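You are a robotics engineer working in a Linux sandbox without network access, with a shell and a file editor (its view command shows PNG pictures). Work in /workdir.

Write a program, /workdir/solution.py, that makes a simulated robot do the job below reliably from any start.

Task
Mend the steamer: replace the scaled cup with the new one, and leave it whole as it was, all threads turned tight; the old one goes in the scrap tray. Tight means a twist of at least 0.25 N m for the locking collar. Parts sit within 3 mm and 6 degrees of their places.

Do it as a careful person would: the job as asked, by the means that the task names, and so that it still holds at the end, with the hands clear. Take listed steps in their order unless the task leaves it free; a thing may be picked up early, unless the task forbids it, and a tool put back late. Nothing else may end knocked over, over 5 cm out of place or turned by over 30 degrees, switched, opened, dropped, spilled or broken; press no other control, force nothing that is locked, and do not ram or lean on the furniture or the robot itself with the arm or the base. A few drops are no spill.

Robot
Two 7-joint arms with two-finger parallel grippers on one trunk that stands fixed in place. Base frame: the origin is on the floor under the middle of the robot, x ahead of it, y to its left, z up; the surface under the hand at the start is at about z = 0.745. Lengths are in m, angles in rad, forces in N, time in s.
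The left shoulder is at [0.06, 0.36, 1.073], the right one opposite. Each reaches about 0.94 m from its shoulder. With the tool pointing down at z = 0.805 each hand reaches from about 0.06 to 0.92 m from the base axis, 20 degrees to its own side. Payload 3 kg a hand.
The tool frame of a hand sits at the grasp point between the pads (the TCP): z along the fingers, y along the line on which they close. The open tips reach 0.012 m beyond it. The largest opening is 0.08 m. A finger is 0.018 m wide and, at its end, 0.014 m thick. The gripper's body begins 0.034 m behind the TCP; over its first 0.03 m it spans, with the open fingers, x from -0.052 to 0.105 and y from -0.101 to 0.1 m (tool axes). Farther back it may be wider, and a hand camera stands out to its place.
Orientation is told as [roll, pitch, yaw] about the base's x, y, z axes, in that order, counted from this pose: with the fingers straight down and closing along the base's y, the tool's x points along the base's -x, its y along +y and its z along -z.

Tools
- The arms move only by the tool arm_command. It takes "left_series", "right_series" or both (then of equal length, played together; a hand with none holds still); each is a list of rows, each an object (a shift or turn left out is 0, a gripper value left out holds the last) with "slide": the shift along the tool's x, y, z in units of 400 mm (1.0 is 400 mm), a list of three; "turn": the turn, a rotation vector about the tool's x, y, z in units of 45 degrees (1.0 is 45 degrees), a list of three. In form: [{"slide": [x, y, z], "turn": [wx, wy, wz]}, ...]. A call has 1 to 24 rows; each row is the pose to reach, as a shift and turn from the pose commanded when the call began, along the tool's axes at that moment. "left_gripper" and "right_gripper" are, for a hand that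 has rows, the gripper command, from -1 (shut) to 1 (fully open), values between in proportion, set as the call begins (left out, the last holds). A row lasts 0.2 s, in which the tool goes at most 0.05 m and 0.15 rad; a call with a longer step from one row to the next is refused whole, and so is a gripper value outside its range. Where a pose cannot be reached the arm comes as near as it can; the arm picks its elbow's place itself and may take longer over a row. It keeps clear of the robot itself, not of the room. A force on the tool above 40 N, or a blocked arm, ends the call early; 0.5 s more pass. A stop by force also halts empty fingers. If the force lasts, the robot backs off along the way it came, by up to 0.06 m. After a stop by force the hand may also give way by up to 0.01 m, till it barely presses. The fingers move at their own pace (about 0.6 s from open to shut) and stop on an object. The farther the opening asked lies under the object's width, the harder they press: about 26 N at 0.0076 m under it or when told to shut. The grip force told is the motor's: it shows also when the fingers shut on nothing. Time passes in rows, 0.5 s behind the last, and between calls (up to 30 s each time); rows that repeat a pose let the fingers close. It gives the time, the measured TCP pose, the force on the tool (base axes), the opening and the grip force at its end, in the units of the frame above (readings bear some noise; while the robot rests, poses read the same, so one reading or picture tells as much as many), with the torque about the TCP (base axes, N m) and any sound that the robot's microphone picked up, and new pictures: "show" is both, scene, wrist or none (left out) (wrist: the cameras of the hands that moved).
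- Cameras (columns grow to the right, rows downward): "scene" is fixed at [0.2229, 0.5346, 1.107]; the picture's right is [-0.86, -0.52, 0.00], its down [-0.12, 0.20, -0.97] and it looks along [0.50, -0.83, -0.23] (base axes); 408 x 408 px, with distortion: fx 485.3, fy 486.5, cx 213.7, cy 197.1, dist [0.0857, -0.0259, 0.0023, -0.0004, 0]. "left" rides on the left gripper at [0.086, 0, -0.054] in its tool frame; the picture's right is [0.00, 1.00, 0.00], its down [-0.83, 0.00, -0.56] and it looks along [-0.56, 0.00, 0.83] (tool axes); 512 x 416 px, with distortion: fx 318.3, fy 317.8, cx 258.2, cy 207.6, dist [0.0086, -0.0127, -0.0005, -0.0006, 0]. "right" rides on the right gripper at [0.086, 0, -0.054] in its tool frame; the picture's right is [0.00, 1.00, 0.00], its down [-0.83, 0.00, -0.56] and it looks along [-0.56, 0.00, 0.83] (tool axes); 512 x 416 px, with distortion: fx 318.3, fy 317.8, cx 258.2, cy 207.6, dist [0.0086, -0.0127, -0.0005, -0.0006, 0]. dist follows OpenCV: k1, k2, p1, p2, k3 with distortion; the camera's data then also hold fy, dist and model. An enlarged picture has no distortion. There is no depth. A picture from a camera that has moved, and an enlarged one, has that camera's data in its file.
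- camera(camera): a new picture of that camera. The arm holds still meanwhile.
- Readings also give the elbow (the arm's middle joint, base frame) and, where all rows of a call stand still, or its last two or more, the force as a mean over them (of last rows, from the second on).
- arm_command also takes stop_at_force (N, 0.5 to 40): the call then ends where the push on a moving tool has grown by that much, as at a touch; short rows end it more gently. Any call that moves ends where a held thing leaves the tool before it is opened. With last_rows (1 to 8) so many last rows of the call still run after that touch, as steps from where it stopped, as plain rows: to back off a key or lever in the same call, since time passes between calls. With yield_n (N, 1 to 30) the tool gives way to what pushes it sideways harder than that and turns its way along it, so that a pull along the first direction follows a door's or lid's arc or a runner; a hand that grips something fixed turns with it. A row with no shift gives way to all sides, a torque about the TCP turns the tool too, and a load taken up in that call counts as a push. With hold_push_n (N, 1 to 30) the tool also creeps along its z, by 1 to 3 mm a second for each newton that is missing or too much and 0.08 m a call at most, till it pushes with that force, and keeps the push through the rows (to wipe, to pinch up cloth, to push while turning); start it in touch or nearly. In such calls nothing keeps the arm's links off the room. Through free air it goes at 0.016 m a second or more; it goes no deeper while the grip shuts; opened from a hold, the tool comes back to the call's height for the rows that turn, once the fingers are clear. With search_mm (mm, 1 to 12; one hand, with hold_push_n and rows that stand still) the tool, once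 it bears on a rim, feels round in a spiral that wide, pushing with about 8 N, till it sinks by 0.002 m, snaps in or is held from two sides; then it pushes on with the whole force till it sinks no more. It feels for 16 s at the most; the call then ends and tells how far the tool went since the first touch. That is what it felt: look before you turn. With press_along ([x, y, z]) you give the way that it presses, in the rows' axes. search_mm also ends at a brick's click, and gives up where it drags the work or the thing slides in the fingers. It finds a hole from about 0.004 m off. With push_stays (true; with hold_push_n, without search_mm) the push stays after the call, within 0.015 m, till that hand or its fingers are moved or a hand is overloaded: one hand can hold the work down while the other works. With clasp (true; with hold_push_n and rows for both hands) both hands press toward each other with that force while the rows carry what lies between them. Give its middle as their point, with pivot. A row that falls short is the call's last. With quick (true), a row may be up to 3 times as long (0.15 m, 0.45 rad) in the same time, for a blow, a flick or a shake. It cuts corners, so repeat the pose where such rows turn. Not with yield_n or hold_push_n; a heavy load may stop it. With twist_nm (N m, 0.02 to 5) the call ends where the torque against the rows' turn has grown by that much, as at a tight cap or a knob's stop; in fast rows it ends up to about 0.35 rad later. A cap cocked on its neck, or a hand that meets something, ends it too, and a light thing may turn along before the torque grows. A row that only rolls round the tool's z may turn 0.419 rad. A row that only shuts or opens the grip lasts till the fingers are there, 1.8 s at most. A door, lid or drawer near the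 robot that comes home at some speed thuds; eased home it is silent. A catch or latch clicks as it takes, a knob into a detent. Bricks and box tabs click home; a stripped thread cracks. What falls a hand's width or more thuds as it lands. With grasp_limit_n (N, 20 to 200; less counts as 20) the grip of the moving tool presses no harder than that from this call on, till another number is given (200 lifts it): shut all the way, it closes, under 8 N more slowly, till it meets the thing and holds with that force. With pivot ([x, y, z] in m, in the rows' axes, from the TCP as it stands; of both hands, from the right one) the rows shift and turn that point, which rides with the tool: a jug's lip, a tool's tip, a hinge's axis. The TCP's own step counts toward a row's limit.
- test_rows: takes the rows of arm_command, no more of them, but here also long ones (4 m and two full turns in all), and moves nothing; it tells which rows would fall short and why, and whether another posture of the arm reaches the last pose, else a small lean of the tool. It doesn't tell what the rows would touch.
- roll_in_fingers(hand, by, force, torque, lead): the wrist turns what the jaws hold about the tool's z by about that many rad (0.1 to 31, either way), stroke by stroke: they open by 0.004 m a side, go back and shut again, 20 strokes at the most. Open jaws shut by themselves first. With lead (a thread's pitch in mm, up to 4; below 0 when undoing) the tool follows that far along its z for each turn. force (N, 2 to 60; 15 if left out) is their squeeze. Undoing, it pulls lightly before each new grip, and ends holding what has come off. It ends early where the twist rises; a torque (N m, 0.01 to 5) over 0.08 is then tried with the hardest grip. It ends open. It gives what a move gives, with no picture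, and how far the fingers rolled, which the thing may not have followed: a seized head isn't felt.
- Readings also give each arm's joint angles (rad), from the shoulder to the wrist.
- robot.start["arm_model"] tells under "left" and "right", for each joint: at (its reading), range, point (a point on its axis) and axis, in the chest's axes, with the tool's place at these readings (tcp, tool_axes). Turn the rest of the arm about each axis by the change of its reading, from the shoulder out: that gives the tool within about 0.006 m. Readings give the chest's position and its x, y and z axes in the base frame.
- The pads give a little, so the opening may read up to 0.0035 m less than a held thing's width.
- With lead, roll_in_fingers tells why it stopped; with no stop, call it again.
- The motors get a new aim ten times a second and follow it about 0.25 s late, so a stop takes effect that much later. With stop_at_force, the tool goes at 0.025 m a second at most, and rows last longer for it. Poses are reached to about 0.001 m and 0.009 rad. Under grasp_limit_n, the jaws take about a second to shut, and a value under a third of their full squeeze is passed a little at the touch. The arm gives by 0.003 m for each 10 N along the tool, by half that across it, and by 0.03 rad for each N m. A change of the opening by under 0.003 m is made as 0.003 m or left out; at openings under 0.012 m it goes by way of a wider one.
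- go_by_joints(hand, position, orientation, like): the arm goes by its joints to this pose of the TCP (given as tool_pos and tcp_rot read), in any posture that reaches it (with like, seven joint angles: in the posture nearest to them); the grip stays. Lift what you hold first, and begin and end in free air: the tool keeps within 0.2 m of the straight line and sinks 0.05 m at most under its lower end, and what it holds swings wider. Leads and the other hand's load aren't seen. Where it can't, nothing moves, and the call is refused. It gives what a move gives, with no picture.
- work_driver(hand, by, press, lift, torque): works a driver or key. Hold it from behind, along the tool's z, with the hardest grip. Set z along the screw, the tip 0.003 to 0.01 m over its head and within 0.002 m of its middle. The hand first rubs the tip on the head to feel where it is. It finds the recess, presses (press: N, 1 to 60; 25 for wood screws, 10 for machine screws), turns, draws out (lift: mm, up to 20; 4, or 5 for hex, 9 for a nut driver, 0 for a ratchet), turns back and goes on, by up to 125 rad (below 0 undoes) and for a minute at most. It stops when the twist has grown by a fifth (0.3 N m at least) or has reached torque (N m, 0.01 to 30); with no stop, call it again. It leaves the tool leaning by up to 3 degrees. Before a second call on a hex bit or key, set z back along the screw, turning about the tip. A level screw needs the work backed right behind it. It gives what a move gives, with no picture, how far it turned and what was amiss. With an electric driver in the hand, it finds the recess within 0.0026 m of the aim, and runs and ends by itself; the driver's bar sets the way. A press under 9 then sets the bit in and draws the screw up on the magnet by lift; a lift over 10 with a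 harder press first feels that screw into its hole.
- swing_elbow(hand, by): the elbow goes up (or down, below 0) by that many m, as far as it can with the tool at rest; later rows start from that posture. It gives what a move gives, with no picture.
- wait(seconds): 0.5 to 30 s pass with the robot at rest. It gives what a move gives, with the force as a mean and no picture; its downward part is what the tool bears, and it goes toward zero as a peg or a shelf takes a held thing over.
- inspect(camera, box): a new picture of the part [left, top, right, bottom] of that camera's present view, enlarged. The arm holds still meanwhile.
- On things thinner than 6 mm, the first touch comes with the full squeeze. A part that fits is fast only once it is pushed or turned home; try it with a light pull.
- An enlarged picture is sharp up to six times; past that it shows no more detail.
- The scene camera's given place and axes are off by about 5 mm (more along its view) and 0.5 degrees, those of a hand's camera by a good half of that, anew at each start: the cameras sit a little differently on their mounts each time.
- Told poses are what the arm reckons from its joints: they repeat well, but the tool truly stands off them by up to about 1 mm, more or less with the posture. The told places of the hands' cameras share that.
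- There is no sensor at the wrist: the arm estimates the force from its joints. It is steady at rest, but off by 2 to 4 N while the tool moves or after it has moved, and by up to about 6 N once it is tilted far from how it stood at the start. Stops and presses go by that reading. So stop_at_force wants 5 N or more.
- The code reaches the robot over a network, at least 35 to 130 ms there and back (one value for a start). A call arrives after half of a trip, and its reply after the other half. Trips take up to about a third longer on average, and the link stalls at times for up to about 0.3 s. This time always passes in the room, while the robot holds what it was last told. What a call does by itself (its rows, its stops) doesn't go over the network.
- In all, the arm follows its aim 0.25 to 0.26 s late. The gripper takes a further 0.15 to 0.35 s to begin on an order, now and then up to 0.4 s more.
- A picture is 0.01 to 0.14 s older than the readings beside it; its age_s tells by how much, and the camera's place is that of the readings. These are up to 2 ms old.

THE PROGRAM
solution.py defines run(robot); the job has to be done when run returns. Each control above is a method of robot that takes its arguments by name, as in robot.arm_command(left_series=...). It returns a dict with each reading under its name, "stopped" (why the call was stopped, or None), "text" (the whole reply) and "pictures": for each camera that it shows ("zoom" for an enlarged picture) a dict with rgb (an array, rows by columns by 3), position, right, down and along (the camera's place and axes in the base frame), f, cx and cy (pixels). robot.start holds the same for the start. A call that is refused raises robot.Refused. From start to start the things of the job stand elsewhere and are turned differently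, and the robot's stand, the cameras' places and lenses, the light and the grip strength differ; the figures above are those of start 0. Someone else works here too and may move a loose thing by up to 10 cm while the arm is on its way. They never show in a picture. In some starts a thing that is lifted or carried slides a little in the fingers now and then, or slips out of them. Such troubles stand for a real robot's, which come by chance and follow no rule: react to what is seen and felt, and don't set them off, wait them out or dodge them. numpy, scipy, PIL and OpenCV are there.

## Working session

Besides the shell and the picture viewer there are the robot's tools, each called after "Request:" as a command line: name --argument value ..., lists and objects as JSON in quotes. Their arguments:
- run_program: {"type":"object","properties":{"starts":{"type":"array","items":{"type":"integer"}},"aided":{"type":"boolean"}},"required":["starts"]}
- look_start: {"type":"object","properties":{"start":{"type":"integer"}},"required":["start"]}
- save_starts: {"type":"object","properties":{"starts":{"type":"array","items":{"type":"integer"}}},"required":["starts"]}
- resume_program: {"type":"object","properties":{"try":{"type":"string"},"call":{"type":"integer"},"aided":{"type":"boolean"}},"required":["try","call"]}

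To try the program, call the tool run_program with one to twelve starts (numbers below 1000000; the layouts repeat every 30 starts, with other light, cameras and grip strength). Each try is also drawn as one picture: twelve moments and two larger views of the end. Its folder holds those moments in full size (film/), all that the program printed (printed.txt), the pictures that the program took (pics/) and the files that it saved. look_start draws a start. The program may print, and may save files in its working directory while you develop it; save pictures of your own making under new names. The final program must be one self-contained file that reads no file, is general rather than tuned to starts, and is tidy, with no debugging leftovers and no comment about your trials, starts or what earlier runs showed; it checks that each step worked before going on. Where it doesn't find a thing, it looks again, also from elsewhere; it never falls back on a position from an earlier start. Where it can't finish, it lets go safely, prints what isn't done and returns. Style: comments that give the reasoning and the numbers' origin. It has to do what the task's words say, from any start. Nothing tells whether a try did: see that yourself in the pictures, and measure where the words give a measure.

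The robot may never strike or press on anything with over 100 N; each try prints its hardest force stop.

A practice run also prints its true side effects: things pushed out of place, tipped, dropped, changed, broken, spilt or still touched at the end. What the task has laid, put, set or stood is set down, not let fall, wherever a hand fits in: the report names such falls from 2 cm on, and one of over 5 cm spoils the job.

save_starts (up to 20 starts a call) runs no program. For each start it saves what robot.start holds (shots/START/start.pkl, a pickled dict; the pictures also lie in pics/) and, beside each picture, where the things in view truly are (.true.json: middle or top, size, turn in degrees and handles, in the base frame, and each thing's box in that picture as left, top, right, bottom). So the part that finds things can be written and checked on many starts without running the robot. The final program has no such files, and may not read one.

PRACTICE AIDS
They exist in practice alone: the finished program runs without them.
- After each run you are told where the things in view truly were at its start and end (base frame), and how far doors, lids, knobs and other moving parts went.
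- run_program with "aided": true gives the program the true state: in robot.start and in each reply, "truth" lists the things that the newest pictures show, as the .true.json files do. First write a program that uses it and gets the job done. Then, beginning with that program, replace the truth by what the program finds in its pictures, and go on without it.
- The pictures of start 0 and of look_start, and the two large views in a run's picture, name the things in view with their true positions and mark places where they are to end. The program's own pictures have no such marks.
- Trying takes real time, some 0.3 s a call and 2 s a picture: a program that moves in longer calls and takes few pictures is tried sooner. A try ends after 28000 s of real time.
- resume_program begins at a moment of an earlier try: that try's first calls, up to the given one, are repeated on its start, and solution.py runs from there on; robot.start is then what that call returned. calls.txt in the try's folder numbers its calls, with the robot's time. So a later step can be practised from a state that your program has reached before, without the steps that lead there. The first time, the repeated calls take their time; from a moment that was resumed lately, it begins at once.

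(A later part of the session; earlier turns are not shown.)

```bash
cd /workdir; wc -l src/*.py; cat src/a_head.py src/b_shapes.py
```

```text
   62 src/a_head.py
  166 src/b_shapes.py
  283 src/c_vision.py
  181 src/d_arm.py
  761 src/e_job.py
 1453 total
"""Mend the steamer: take off hood, collar and basket, swap the cup, and build it up again.

Every part is round, so each is described by its section. The hand cameras match the outline
of that section to the edges in a picture, which gives a part's place to a few tenths of a
millimetre once a camera's error on its mount has been measured. The fits need that: the cup
has only 0.5 mm of play in the base.
"""
import cv2
import numpy as np
from scipy.spatial.transform import Rotation

UP = np.array([0.0, 0.0, 1.0])
TABLE = 0.745           # given with the task
BOARD = TABLE + 0.0085  # the work board is a plate of that thickness
TRAY_FLOOR = BOARD + 0.004
TRAY_RIM = BOARD + 0.022


class Stuck(Exception):
    """A step cannot be finished."""


class Mishap(Exception):
    """A step went wrong in a way that a fresh look and a new try may put right."""


def turn(vector):
    """Rotation matrix (or a stack of them) of a rotation vector."""
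    return Rotation.from_rotvec(vector).as_matrix()


def tipped(heading, tilt):
    """Axes whose z is tipped from the vertical by `tilt`, toward `heading`."""
    return turn(heading * UP) @ turn([0, tilt, 0])


def tip_between(a, b):
    """The smallest rotation vector that takes one direction to another."""
    return np.cross(a, b) / np.sinc(np.arccos(np.clip(a @ b, -1, 1)) / np.pi)


def turn_of(matrix):
    return Rotation.from_matrix(matrix).as_rotvec()


def unit(vector):
    return vector / np.linalg.norm(vector, axis=-1, keepdims=True)


def wrap(angle):
    return (angle + np.pi) % (2 * np.pi) - np.pi


def apart(a, b):
    """Distance as seen from above."""
    return np.linalg.norm((np.asarray(a)[..., :2] - np.asarray(b)[..., :2]), axis=-1)


def lattice(*axes):
    return np.stack(np.meshgrid(*axes, indexing='ij'), axis=-1).reshape(-1, len(axes))


# ---------------------------------------------------------------------------------- the parts

class Pose:
    """Where a round part is: the middle of its foot, and a frame whose z is its axis."""

    def __init__(self, foot, frame=np.eye(3)):
        self.foot, self.frame = np.array(foot, float), frame

    def to_world(self, points):
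        return points @ self.frame.T + self.foot

    def to_local(self, points):
        return (points - self.foot) @ self.frame

    def moved(self, step):
        """Shifted by step[:3] and turned about the foot by step[3:], in base axes."""
        return Pose(self.foot + step[:3], turn(step[3:]) @ self.frame)

    def raised(self, height):
        return Pose(self.to_world(height * UP), self.frame)

    @property
    def axis(self):
        return self.frame[:, 2]

    @property
    def tilt(self):
        return np.arccos(np.clip(self.axis[2], -1, 1))

    @property
    def heading(self):
        """The way that its x axis points if it stands, or its top if it lies."""
        return np.arctan2(-self.frame[0, 1], self.frame[1, 1])


# What a corner of a section shows in a picture: an edge only where it is the silhouette,
# an edge from wherever it is seen, or nothing to rely on.
SOFT, SHARP, NONE = range(3)


class Shape:
    """A solid of revolution, from the corners (radius mm, height mm, kind) of its section."""

    CELL = 0.00025

    def __init__(self, *corners):
        self.section = np.array([corner[:2] for corner in corners]) / 1000
        self.kinds = [corner[2] for corner in corners]
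        self.radius, self.height = self.section.max(axis=0)
        solid = np.zeros((int(self.height / self.CELL) + 4, int(self.radius / self.CELL) + 4), np.uint8)
        cv2.fillPoly(solid, [np.round(self.section / self.CELL).astype(np.int32) + [0, 1]], 1)
        # A cell smaller all round, so that a ray which only grazes the surface is not hidden.
        self.solid = cv2.erode(solid, np.ones((3, 3), np.uint8)) > 0
        self.skin = np.vstack([np.linspace(a, b, int(np.linalg.norm(b - a) / 0.005) + 1, endpoint=False)
                               for a, b in zip(self.section, self.section[1:])])

    def middle(self, pose):
        return pose.to_world(self.height / 2 * UP)

    def resting(self, spot, heading=0.0, tilt=0.0):
        """Its pose with its middle over a spot of a level surface, tipped by `tilt` toward `heading`."""
        frame = tipped(heading, tilt)
        lift = (self.section @ [np.sin(tilt), -np.cos(tilt)]).max()
        return Pose(spot + lift * UP - self.height / 2 * frame[:, 2] * [1, 1, 0], frame)

    def width_at(self, height):
        """Between two pads at that height."""
        return 2 * self.skin[abs(self.skin[:, 1] - height) < 0.006, 0].max()

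    def distance(self, points):
        """From points (in its own frame) to its surface."""
        flat = np.c_[np.hypot(points[:, 0], points[:, 1]), points[:, 2]]
        return np.linalg.norm(flat[:, None] - self.skin, axis=2).min(axis=1)

    def surface(self):
        """Points spread over it, for keeping it clear of other things."""
        r, z, angle = *self.skin[::2].T[:, :, None], np.linspace(0, 2 * np.pi, 12, endpoint=False)
        return np.stack([r * np.cos(angle), r * np.sin(angle), z + 0 * angle], axis=-1).reshape(-1, 3)

    def hides(self, points, eye):
        """Which points lie behind the solid as seen from the eye (both in its own frame)."""
        rays = unit(eye - points)
        middle, size = self.height / 2 * UP, np.hypot(self.radius, self.height / 2)
        nearest = ((middle - points) * rays).sum(axis=1)
        passes = np.linalg.norm(points + nearest[:, None] * rays - middle, axis=1) < size
        steps = np.maximum(nearest[passes, None] + np.arange(-size, size, 0.001), 0.002)
        way = points[passes, None] + steps[..., None] * rays[passes, None]
        rows = np.round(way[..., 2] / self.CELL).astype(int) + 1
        cols = np.round(np.hypot(way[..., 0], way[..., 1]) / self.CELL).astype(int)
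        passes[passes] = self.solid[np.clip(rows, 0, self.solid.shape[0] - 1),
                                    np.minimum(cols, self.solid.shape[1] - 1)].any(axis=1)
        return passes

    def edges(self, eye, spacing):
        """Points and directions of the edges that an eye would see if nothing hid them."""
        along = unit(np.diff(self.section, axis=0))
        normals = np.c_[along[:, 1], -along[:, 0]]
        away, bearing = max(np.hypot(eye[0], eye[1]), 1e-6), np.arctan2(eye[1], eye[0])
        points, directions = [], []
        for i in range(1, len(self.section) - 1):
            (r, z), kind = self.section[i], self.kinds[i]
            if kind == SHARP or (kind == SOFT and along[i] @ normals[i - 1] < 0):
                # The corner's circle is a silhouette where just one of its two faces is seen.
                angle = np.linspace(0, 2 * np.pi, int(2 * np.pi * r / spacing) + 8, endpoint=False)
                sight = np.c_[away * np.cos(angle) - r, np.full(len(angle), eye[2] - z)]
                before, after = sight @ normals[i - 1] > 0, sight @ normals[i] > 0
                angle = angle[before | after if kind == SHARP else before != after] + bearing
                points.append(np.c_[r * np.cos(angle), r * np.sin(angle), np.full(len(angle), z)])
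                directions.append(np.c_[-np.sin(angle), np.cos(angle), np.zeros(len(angle))])
            if NONE not in self.kinds[i:i + 2] and normals[i, 0] > 0.1:
                # An outer face has two straight silhouettes, where the sight is tangent to it.
                cosine = (r - normals[i, 1] / normals[i, 0] * (eye[2] - z)) / away
                side = self.section[i + 1] - self.section[i]
                count = int(np.linalg.norm(side) / spacing + 0.7)
                if abs(cosine) < 1 and count:
                    line = self.section[i] + np.outer((np.arange(count) + 0.5) / count, side)
                    for angle in bearing + np.arccos(cosine) * np.array([1, -1]):
                        plane = np.array([[np.cos(angle), np.sin(angle), 0], UP])
                        points.append(line @ plane)
                        directions.append(np.tile(along[i] @ plane, (count, 1)))
        return np.vstack(points), np.vstack(directions)


# The sections were measured from pictures taken all round each part.
BASE = Shape((0, 0, NONE), (60, 0, NONE), (60, 4, NONE), (64.2, 4.5, SOFT), (64, 11.5, NONE),
             (63.7, 12.6, SHARP), (63.4, 22, SOFT), (62.6, 32, SOFT), (62.1, 38, SOFT), (58.6, 48, SOFT),
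             (51.8, 61, SOFT), (48.2, 68.5, SOFT), (46, 71.7, SOFT), (34, 74.5, NONE), (32.5, 75, NONE),
             (32.3, 85.3, SOFT), (28, 85, NONE), (26.4, 83.8, SHARP), (26.5, 45, NONE), (0, 45, NONE))
CUP = Shape((0, 0, NONE), (25.8, 0, SHARP), (26, 53.9, SHARP), (23, 53.9, SHARP), (23, 3, NONE), (0, 3, NONE))
BASKET = Shape((0, 0, NONE), (21.5, 0, SOFT), (22, 16, SOFT), (26.2, 16.4, SOFT), (26, 28, NONE),
               (25, 28.1, NONE), (24.8, 31.3, SHARP), (4, 31.5, NONE), (4, 37, NONE), (6.9, 37.3, SOFT),
               (6.5, 49, SOFT), (0, 49, NONE))  # with the vent lid on it
BARE_BASKET = Shape((0, 0, NONE), (20, 0, SHARP), (22, 2, SOFT), (22, 16, SOFT), (26.2, 16.4, SHARP),
                    (26.1, 28, SHARP), (0, 28, NONE))  # from outside only, so it fits with or without the lid
LID = Shape((0, 0, NONE), (19, 0, SOFT), (19, 5, NONE), (25, 5, SOFT), (24.8, 8.3, SHARP), (4, 8.5, NONE),
            (4, 14, NONE), (6.9, 14.3, SOFT), (6.5, 26, SOFT), (0, 26, NONE))
COLLAR = Shape((0, 0, NONE), (37.4, 0, SOFT), (37.6, 14, SOFT), (30.8, 21.5, SOFT), (30.6, 43.3, SOFT),
               (27.4, 43.6, SOFT), (27.6, 60, SOFT), (23.2, 61.2, SOFT), (22.7, 73, SOFT), (18.8, 73, SHARP),
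               (19, 30, NONE), (0, 30, NONE))
HOOD = Shape((0, 0, NONE), (26, 0, SOFT), (26, 18, SOFT), (59.5, 84.5, SOFT), (62.2, 84.6, SOFT),
             (62.9, 87.5, SOFT), (61.5, 89.5, SOFT), (60, 89.4, SOFT), (58.9, 88.4, SOFT), (58.4, 86.9, SOFT),
             (58, 85, NONE), (24, 19, NONE), (0, 19, NONE))
HOOD_SLOPE = np.arctan2(59.5 - 26, 84.5 - 18)  # of its wall, from the vertical


class Part:
    """A part that gets carried. `rest`, `seat` and `entry` are heights of its foot above the base's."""

    def __init__(self, name, shape, entry, rest, seat, grip_height, width, tilts, waists):
        self.name, self.shape = name, shape
        self.entry = entry              # where it first meets what it goes on or into
        self.rest = rest                # where it stops under its own weight
        self.seat = seat                # where it belongs
        self.grip_height = grip_height  # of the TCP above its foot
        self.width = width              # between the pads
        self.tilts = tilts              # at which it may come to rest after a fall
        self.waists = waists            # heights above its foot where it can then be gripped
        self.pose = None                # while it is off the steamer and in no hand
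        self.fallen = False             # at some time, so it need not be upright
        self.lost = False               # not seen since its fall

    @property
    def body(self):
        return [(self.shape, 0.0)]
```

```bash
cd /workdir; cat src/c_vision.py
```

```text
# ------------------------------------------------------------------------------------- seeing

# A body is a list of (shape, height of its foot) on one axis. Blockers are (shape, pose).

def height_of(body):
    return max(height + shape.height for shape, height in body)


class View:
    """A picture with its camera's geometry; `mount` is the camera's shift and turn on its mount."""

    def __init__(self, picture, mount, gap=4):
        self.picture = picture
        self.gap = gap  # px between the points of an outline
        self.remount(mount)
        smooth = cv2.GaussianBlur(picture['rgb'].astype(np.float32) / 255, (0, 0), 0.9)
        self.lab = cv2.cvtColor(smooth, cv2.COLOR_RGB2Lab)
        self.dx = cv2.Sobel(self.lab, cv2.CV_32F, 1, 0, scale=1 / 8)
        self.dy = cv2.Sobel(self.lab, cv2.CV_32F, 0, 1, scale=1 / 8)
        # The edges' direction as a doubled angle. Any slope well over the sensor's noise (1.5
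        # Lab units a pixel) counts in full, so light and contrast hardly matter.
        slope = self.dx + 1j * self.dy
        self.grain = (slope ** 2).sum(axis=2) / ((abs(slope) ** 2).sum(axis=2) + 1.5 ** 2)

    def remount(self, mount):
        told = np.array([self.picture[key] for key in ('right', 'down', 'along')])
        self.mount = mount
        self.eye = self.picture['position'] + mount[:3] @ told
        self.axes = turn(mount[3:]) @ told

    def shrunk(self, factor):
        """The same at a smaller size, where edges are wider and a fit converges from farther off."""
        p = self.picture
        rgb = cv2.resize(p['rgb'], None, fx=1 / factor, fy=1 / factor, interpolation=cv2.INTER_AREA)
        return View(dict(p, rgb=rgb, f=p['f'] / factor, fy=p['fy'] / factor, cx=(p['cx'] + 0.5) / factor - 0.5,
                         cy=(p['cy'] + 0.5) / factor - 0.5), self.mount, self.gap / factor)

    def project(self, points):
        p = self.picture
        k1, k2, p1, p2, _ = p['dist']
        local = (points - self.eye) @ self.axes.T
        depth = np.maximum(local[..., 2], 1e-3)
        x, y = local[..., 0] / depth, local[..., 1] / depth
        r2 = np.minimum(x * x + y * y, 2.0)  # far outside the picture the lens model folds back
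        gain = 1 + k1 * r2 + k2 * r2 * r2 + 2 * (p1 * y + p2 * x)
        return np.stack([p['cx'] + p['f'] * (x * gain + p2 * r2), p['cy'] + p['fy'] * (y * gain + p1 * r2)], axis=-1)

    def inside(self, pixels, margin=4):
        return ((pixels >= margin) & (pixels < np.array(self.grain.shape[::-1]) - 1 - margin)).all(axis=-1)

    @staticmethod
    def sample(image, pixels):
        return cv2.remap(image, pixels.astype(np.float32), None, cv2.INTER_CUBIC)

    def outline(self, body, pose, blockers=(), thin=1):
        """A body's visible edge points, in its own frame, and their normals in the picture."""
        eye = pose.to_local(self.eye)
        spacing = thin * self.gap * np.linalg.norm(eye) / self.picture['f']
        edges = [shape.edges(eye - height * UP, spacing) for shape, height in body]
        points = np.vstack([edge[0] + height * UP for edge, (_, height) in zip(edges, body)])
        directions = np.vstack([edge[1] for edge in edges])
        world = pose.to_world(points)
        pixels = self.project(world)
        seen = self.inside(pixels)
        for shape, where in [(shape, pose.raised(height)) for shape, height in body] + list(blockers):
            seen[seen] = ~shape.hides(where.to_local(world[seen]), where.to_local(self.eye))
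        tangents = self.project(pose.to_world(points + 1e-4 * directions)) - pixels
        return points[seen], unit(tangents[seen, ::-1] * [1, -1] + 1e-12)

    def agreement(self, points, normals, weights=None):
        """How well the picture's edges run along an outline: 0 by chance, 1 at best."""
        (rows, cols), pixels = self.grain.shape, self.project(points)
        u, v = np.round(np.moveaxis(pixels, -1, 0)).astype(int)
        grain = self.grain[np.clip(v, 0, rows - 1), np.clip(u, 0, cols - 1)] * self.inside(pixels, 0)
        along = (grain * (normals[..., 0] - 1j * normals[..., 1]) ** 2).real
        return along.mean(axis=-1) if weights is None else along @ weights

    def match(self, points, normals, reach):
        """The picture's edge across each outline point, within about `reach` px, and its weight."""
        pixels, offsets = self.project(points), np.arange(-2 * reach, 2 * reach + 0.1, 0.25)
        lines = pixels[:, None] + offsets[:, None] * normals[:, None]
        strength = np.linalg.norm(self.sample(self.dx, lines) * normals[:, 0, None, None]
                                  + self.sample(self.dy, lines) * normals[:, 1, None, None], axis=2)
        left, mid, right, offsets = strength[:, :-2], strength[:, 1:-1], strength[:, 2:], offsets[1:-1]
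        merit = mid * (mid >= left) * (mid > right) * np.exp(-0.5 * (offsets / reach) ** 2)
        best = np.arange(len(pixels)), merit.argmax(axis=1)
        left, mid, right = left[best], mid[best], right[best]
        peak = offsets[best[1]] + 0.125 * np.clip((right - left) / np.maximum(2 * mid - left - right, 1e-6), -1, 1)
        return pixels + peak[:, None] * normals, (merit[best] > 0) * mid ** 2 / (mid ** 2 + 3.0 ** 2)


FIXED = 1e-6  # the spread of a number that a fit is not to change
STANDING = np.array([0.005, 0.005, 0.001, FIXED, FIXED, FIXED])
LYING = np.array([0.005, 0.005, 0.001, FIXED, FIXED, 0.1])
FREE = np.array([0.005, 0.005, 0.005, 0.05, 0.05, 0.05])
FEW = 25      # fewer outline points than this prove nothing
CHANCE = 0.3  # the agreement that the best of many wrong fits reaches
SURE = 0.5    # right ones, from close by, reach 0.6 and more


def solve(residuals, weights, start, sigma, scale):
    """Robust least squares for a few small corrections; `sigma` tells how large each may be."""
    x = start.copy()
    for _ in range(3):
        now = residuals(x)
        slopes = np.stack([(residuals(x + 1e-3 * step) - now) / 1e-3 for step in np.diag(sigma)], axis=1)
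        trust = weights / (1 + (now / scale) ** 2)
        normal = slopes.T @ (slopes * trust[:, None]) + np.eye(len(x))
        x = x - sigma * np.linalg.solve(normal, slopes.T @ (trust * now) + x / sigma)
    return x


def misfit(view, points, normals, targets):
    """How far outline points lie off their edges, in px."""
    return ((view.project(points) - targets) * normals).sum(axis=1)


def fit(views, body, pose, sigma, blockers=()):
    """Settle a nearly right pose on the edges in some pictures. Gives (worst agreement, pose)."""
    step = np.zeros(6)
    for reach in (2.5, 1.5, 1.0):
        now = pose.moved(step)
        outlines = [(view, *view.outline(body, now, blockers)) for view in views]
        if min(len(points) for _, points, _ in outlines) < FEW:
            return 0.0, pose
        targets, weights = zip(*(view.match(now.to_world(points), normals, reach) for view, points, normals in outlines))

        def residuals(x):
            return np.concatenate([misfit(view, pose.moved(x).to_world(points), normals, target)
                                   for (view, points, normals), target in zip(outlines, targets)])

        step = solve(residuals, np.concatenate(weights), step, sigma, 0.4 * reach)
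    pose = pose.moved(step)
    return min(view.agreement(pose.to_world(points), normals) for view, points, normals in outlines), pose


def slide(view, body, pose, span, blockers=()):
    """The best place for a body within `span` of a pose, at the same height. Gives (agreement, pose)."""
    points, normals = view.outline(body, pose, blockers, thin=2)
    if len(points) < FEW:
        return 0.0, pose
    # An edge is some 4 px wide in `grain`, so steps of 1.5 px cannot jump over it.
    count = int(span * view.picture['f'] / np.linalg.norm(pose.foot - view.eye) / 1.5) + 1
    steps = np.linspace(-span, span, 2 * count + 1)
    shifts = lattice(steps, steps, [0.0])
    # Each sixth of the way round counts alike, or one long edge, such as the board's, would pass for the whole.
    around = view.project(pose.to_world(points)) - view.project(pose.to_world(height_of(body) / 2 * UP))
    sixth = (np.arctan2(*around.T) * 3 / np.pi + 3).astype(int) % 6
    weights = 1 / (6 * np.maximum(np.bincount(sixth), 2)[sixth])
    scores = view.agreement(pose.to_world(points) + shifts[:, None], normals, weights)
    return scores.max(), Pose(pose.foot + shifts[scores.argmax()], pose.frame)


def scan(view, body, around, span, blockers=()):
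    """Places within `span` of a pose where a body may be, the likeliest first."""
    # The outline changes with the place, so it is drawn anew for each tile of 40 mm.
    steps = 0.04 * np.arange(-round(span / 0.04), round(span / 0.04) + 1)
    tiles = [Pose(around.foot + shift, around.frame) for shift in lattice(steps, steps, [0.0])]
    found = [slide(view, body, tile, 0.02, blockers) for tile in tiles if view.inside(view.project(tile.foot))]
    return sorted(found, key=lambda hit: -hit[0])


def vacant(shape, pose, things):
    """Whether a shape can be there, beside the things that rest on the table."""
    return all(apart(shape.middle(pose), other.middle(where)) > 0.65 * (shape.radius + other.radius)
               for other, where in things if other.middle(where)[2] < BOARD + 0.05)


def likeliest(view, body, starts, blockers):
    """The best sure fit from several starts on the table, each up to 20 mm off, or None.

    Best is the one that explains the most edge beyond chance: by agreement alone a cup would
    do as well upside down, which only leaves out the edge of its mouth.
    """
    half = view.shrunk(2)  # shows a faint edge better, such as the scaled cup's on the wood
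    hits = [fit([half], body, slide(half, body, start, 0.02, blockers)[1], LYING, blockers) for start in starts]
    hits = [fit([view], body, pose, LYING, blockers) for score, pose in hits
            if score > SURE and vacant(body[0][0], pose, blockers)]
    evidence = [(score - CHANCE) * len(view.outline(body, pose, blockers)[0]) for score, pose in hits]
    return hits[np.argmax(evidence)][1] if hits and max(evidence) > FEW else None


def attitudes(shape, spot, tilts):
    """The poses in which a shape may rest on a spot; a fit takes up what lies between them."""
    return [shape.resting(spot, heading, tilt) for tilt in tilts
            for heading in (np.arange(24) * np.pi / 12 if 0 < tilt < np.pi else [0.0])]


def calibrate(views, body, poses, mount):
    """A camera's error on its mount, from views of one body that stood still.

    `poses` are the places that each view alone gives. They differ because the error turns
    with the hand, and only the true mount makes them agree. Gives (worst agreement, mount, pose).
    """
    start = Pose(np.mean([pose.foot for pose in poses], axis=0) * [1, 1, 0] + BOARD * UP)
    sigma = np.array([0.004] * 3 + [0.007] * 3 + [0.01, 0.01, 0.0007])  # from the task's figures
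    x = np.r_[mount, np.zeros(3)]
    for view in views:
        view.remount(mount)
    for reach in (2.0, 2.0, 1.5, 1.0):
        outlines = [view.outline(body, pose) for view, pose in zip(views, poses)]
        matches = [view.match(pose.to_world(points), normals, reach)
                   for view, pose, (points, normals) in zip(views, poses, outlines)]

        def residuals(x):
            errors = []
            for view, (points, normals), (targets, _) in zip(views, outlines, matches):
                view.remount(x[:6])
                errors.append(misfit(view, start.to_world(points) + x[6:], normals, targets))
            return np.concatenate(errors)

        weights = np.concatenate([weight for _, weight in matches])
        for scale in (10.0, 2.0, 0.4 * reach):
            x = solve(residuals, weights, x, sigma, scale)
        residuals(x)
        poses = [Pose(start.foot + x[6:])] * len(views)
    worst = min(view.agreement(poses[0].to_world(points), normals) for view, (points, normals) in zip(views, outlines))
    return worst, x[:6], poses[0]


def find_held(view, body, pose, tool):
    """The pose of a held part that was at `pose` and may have slid. Gives (agreement, pose).

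    The pads fix it across the fingers, so it can only have moved in their plane: it is sought
    there in a picture a third the size, whose edges are wide enough for steps of 1.5 mm.
    """
    coarse = view.shrunk(3)
    points, normals = coarse.outline(body, pose, thin=1.5)
    if len(points) < FEW:
        return 0.0, pose
    steps = np.arange(-8, 9) * 0.0015
    shifts = lattice(steps, [0.0], steps) @ tool.frame.T
    best = -1.0, pose
    for angle in np.arange(-14, 15) * 0.025:
        swing = turn(angle * tool.frame[:, 1])
        swung = Pose(tool.foot + swing @ (pose.foot - tool.foot), swing @ pose.frame)
        scores = coarse.agreement(swung.to_world(points) + shifts[:, None], normals)
        if scores.max() > best[0]:
            best = scores.max(), Pose(swung.foot + shifts[scores.argmax()], swung.frame)
    starts = pose, fit([coarse], body, best[1], FREE)[1]
    return max((fit([view], body, start, FREE) for start in starts), key=lambda hit: hit[0])


def lid_on(view, basket):
    """Whether the basket's rim is covered: bare, it is green, with a Lab a of about -30."""
    angles = np.arange(24) * np.pi / 12
    rim = basket.to_world(np.c_[0.022 * np.cos(angles), 0.022 * np.sin(angles), np.full(24, 0.03)])
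    return np.mean(view.sample(view.lab, view.project(rim[None]))[0, :, 1] < -15) < 0.25


CELL = 0.0025
MAP_X, MAP_Y = np.arange(0.25, 1.05, CELL), np.arange(-0.75, 0.75, CELL)


def colour_map(view, height):
    """Strength and hue (degrees) of the Lab colour over the table, as it lies at that height."""
    pixels = view.project(lattice(MAP_X, MAP_Y, [height])).reshape(len(MAP_X), len(MAP_Y), 2)
    _, a, b = np.moveaxis(view.sample(view.lab, pixels), 2, 0)
    return np.hypot(a, b), np.degrees(np.arctan2(b, a))


def find_tray(view):
    """The middle of the floor of the red tray (110 x 130 mm), or None if it is not all seen."""
    # The tray's hue is about 40 degrees; the wood's is over 65, and the pink collar is too small.
    strength, hue = colour_map(view, TRAY_RIM)
    red = ((strength > 22) & (hue > 25) & (hue < 56)).astype(np.uint8)
    red = cv2.morphologyEx(red, cv2.MORPH_OPEN, np.ones((2, 2), np.uint8))
    for contour in cv2.findContours(red, cv2.RETR_EXTERNAL, cv2.CHAIN_APPROX_SIMPLE)[0]:
        (col, line), size, _ = cv2.minAreaRect(contour)
        short, long = np.sort(size) * CELL
        if 0.098 < short < 0.14 and 0.118 < long < 0.16:
            return np.array([MAP_X[0] + line * CELL, MAP_Y[0] + col * CELL, TRAY_FLOOR])
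    return None


def bare_spots(views):
    """Places with 55 mm of bare wood all round: the widest foot has a radius of 38 mm."""
    maps = [colour_map(view, TABLE) for view in views]
    wood = np.any([(strength > 20) & (hue > 60) & (hue < 100) for strength, hue in maps], axis=0)
    room = cv2.distanceTransform(np.pad(wood, 1).astype(np.uint8), cv2.DIST_L2, 5)[1:-1, 1:-1] * CELL
    return lattice(MAP_X[::4], MAP_Y[::4], [TABLE])[room[::4, ::4].ravel() > 0.055]
```

```bash
cd /workdir; cat src/d_arm.py
```

```text
# ------------------------------------------------------------------------------------- moving

DOWN = np.diag([-1.0, 1.0, -1.0])        # the tool's axes with the fingers straight down
CAMERA = np.array([0.086, 0.0, -0.054])  # in the tool's frame
OPEN = 0.08
EASY_REACH = 0.70                        # shoulder to wrist; the two links add up to 0.719 m


def facing(heading, lean=0.0, spin=0.0):
    """Tool axes: the fingers lean toward `heading`, and the hand is spun about them."""
    return tipped(heading, -lean) @ turn(spin * UP) @ DOWN


def row(shift=np.zeros(3), spin=np.zeros(3)):
    """A row of arm_command, from metres and radians."""
    return {'slide': (np.asarray(shift) / 0.4).tolist(), 'turn': (np.asarray(spin) / (np.pi / 4)).tolist()}


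class Arm:
    """One arm, its camera and what it holds."""

    def __init__(self, robot, side):
        self.robot, self.side = robot, side
        self.outward = 1 if side == 'left' else -1
        self.shoulder = np.array([0.06, 0.36 * self.outward, 1.073])
        # The last joint's range is lopsided: this is the hand's spin in the middle of it.
        self.easy_spin = self.outward * np.mean(robot.start['arm_model'][side]['range'][6])
        self.reply = robot.start
        self.mount, self.calibrated = np.zeros(6), False
        self.load = None  # the part in the fingers
        self.hold = None  # and its pose in the tool's frame
        self.span = OPEN  # the width of what the fingers are to hold

    def read(self, name):
        return np.array(self.reply[f'{self.side}_{name}'], float)

    @property
    def place(self):
        return self.read('tool_pos')

    @property
    def frame(self):
        return Rotation.from_euler('xyz', self.read('tcp_rot')).as_matrix() @ DOWN

    @property
    def width(self):
        return float(self.read('grip_width'))

    @property
    def opening(self):
        """Of the fingers, to pass round what they are to hold."""
        return float(np.clip(self.span + 0.02, 0.03, OPEN))

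    def heard(self, sound):
        return any(line.startswith('heard') and sound in line for line in self.reply['text'].split('\n'))

    def heading(self, point):
        return np.arctan2(*(point - self.shoulder)[1::-1])

    def stretch(self, place, frame):
        """From the shoulder to the wrist, which lies 0.21 m behind the TCP and 0.088 m off its axis."""
        arm = place - 0.21 * frame[:, 2] - self.shoulder
        along = arm @ frame[:, 2]
        return np.hypot(along, np.linalg.norm(arm - along * frame[:, 2]) - 0.088)

    def twist(self, place, frame):
        """About how far the last joint stands from the middle of its range at that pose."""
        _, _, z, w = Rotation.from_matrix(frame @ DOWN.T).as_quat()
        return wrap(2 * np.arctan2(z, w) - self.heading(place) - self.easy_spin)

    def swing(self, place, frame):
        """The turn to that pose, as (angle, axes at a share of it).

        The fingers' axis takes the shortest way, which keeps the wrist within reach, and the hand
        rolls about it the way round that the last joint allows.
        """
        first = self.frame
        yaw = self.twist(place, frame) + self.heading(place) - self.twist(self.place, first) - self.heading(self.place)
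        tip = tip_between(first[:, 2], frame[:, 2])
        roll = wrap(turn_of(first.T @ turn(-tip) @ frame)[2] + yaw) - yaw
        return np.hypot(np.linalg.norm(tip), roll), lambda share: turn(share * tip) @ first @ turn(share * roll * UP)

    def row_to(self, place, frame):
        return row((place - self.place) @ self.frame, turn_of(self.frame.T @ frame))

    def reaches(self, place, frame):
        """Whether the arm can get there by way of a point above it, clear of the robot itself."""
        above = place + 0.05 * UP
        poses = ((self.place + above) / 2, self.swing(place, frame)[1](0.5)), (above, frame), (place, frame)
        rows = [self.row_to(*pose) for pose in poses]
        return 'fall short' not in self.robot.test_rows(**{f'{self.side}_series': rows})['text']

    def load_pose(self):
        return Pose(self.place + self.frame @ self.hold.foot, self.frame @ self.hold.frame)

    def note_load(self, pose):
        self.hold = Pose((pose.foot - self.place) @ self.frame, self.frame.T @ pose.frame)

    def carrying(self, pose):
        """The tool's place and axes at which the load has that pose."""
        frame = pose.frame @ self.hold.frame.T
        return pose.foot - frame @ self.hold.foot, frame

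    def points(self):
        """Points over the fingers, the gripper's body, the wrist and the load, in the tool's frame."""
        half = self.width / 2 if self.load else 0.036
        fingers = [[x, side * (half + y), z] for x in (-0.009, 0.009) for side in (-1, 1)
                   for y, z in ((0, 0.012), (0.014, 0.012), (0.018, -0.005), (0.026, -0.02))]
        bar = lattice([-0.035, 0, 0.035], np.linspace(-0.1, 0.1, 9), [-0.034, -0.064])
        camera = lattice([-0.052, 0.06, 0.083, 0.105], [-0.03, 0, 0.03], [-0.034, -0.064])
        wrist = [[0.06 * np.cos(angle), 0.06 * np.sin(angle), z]
                 for angle in np.arange(8) * np.pi / 4 for z in (-0.1, -0.15, -0.2, -0.25)]
        load = self.hold.to_world(self.load.shape.surface()) if self.load else np.zeros((0, 3))
        return np.vstack([fingers, bar, camera, wrist, load])

    def grips(self):
        """The pads give by up to 3.5 mm, and a stepped part may sit on a narrower or wider step."""
        return max(self.span - 0.012, 0.001) < self.width < self.span + 0.008

    def play(self, rows, opening=None, **options):
        """Run rows; tells whether the call was stopped. Notices a load that has got away."""
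        options[f'{self.side}_series'] = rows
        if opening is not None:
            options[f'{self.side}_gripper'] = 2 * opening / OPEN - 1
        self.reply = self.robot.arm_command(**options)
        stopped = self.reply['stopped'] or ''
        if self.load and ('left the tool' in stopped or not self.grips()):
            part, self.load = self.load, None
            part.pose, part.fallen, part.lost = self.load_pose(), True, True
            raise Mishap(f'the {part.name} slipped out of the fingers')
        return bool(stopped)

    def set_fingers(self, opening):
        self.play([row()], opening)

    def move(self, place, frame=None, pace=0.04, **options):
        """In a straight line from the measured pose, `pace` m a row; tells whether it was stopped."""
        frame = self.frame if frame is None else frame
        while True:
            angle, axes = self.swing(place, frame)
            count = int(max(np.linalg.norm(place - self.place) / pace, angle / 0.125)) + 1
            shares = np.minimum(np.arange(1, min(count + 1, 24) + 1) / count, 1)  # the last row settles
            rows = [self.row_to(self.place + share * (place - self.place), axes(share)) for share in shares]
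            stopped = self.play(rows, **options)
            if stopped or count < 24 or 'out of reach' in self.reply['text']:
                return stopped

    def go(self, place, frame=None, pace=0.04):
        """A move through free air, which has to arrive.

        Each move lands within about 0.5 mm, however short it is, so nothing finer is corrected.
        """
        frame = self.frame if frame is None else frame
        for allowed in (0.002, 0.003, 0.005):
            if self.move(place, frame, pace):
                raise Mishap(f'the {self.side} arm was stopped: {self.reply["stopped"]}')
            if np.linalg.norm(place - self.place) < allowed:
                return
        raise Mishap(f'the {self.side} arm cannot get to {place.round(2)}')

    def roll(self, angle, pace, **options):
        """Turn about the tool's axis; over 0 is anticlockwise seen from above. Gives (stopped, angle)."""
        before = self.frame
        count = int(np.ceil(abs(angle) / pace))
        stopped = self.play([row(spin=-angle * UP * (i + 1) / count) for i in range(count)], **options)
        turned = turn_of(self.frame @ before.T)[2]
        return stopped, turned + 2 * np.pi * round((angle / 2 - turned) / (2 * np.pi))

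    def press(self, force, rows=6, **options):
        """Bear straight down with that force."""
        self.play([row()] * rows, hold_push_n=force, press_along=(-UP @ self.frame).tolist(), **options)

    def tuck_elbow(self):
        """Bring the elbow back over the arm if it has wandered, toward a wall or the other arm."""
        aside = (self.read('elbow') - self.shoulder)[1] * self.outward
        if aside > 0.09 or abs(self.read('joint angles')[2]) > 1.2:
            self.reply = self.robot.swing_elbow(hand=self.side, by=0.2)

    def look(self):
        return View(self.robot.camera(camera=self.side)['pictures'][self.side], self.mount)
```

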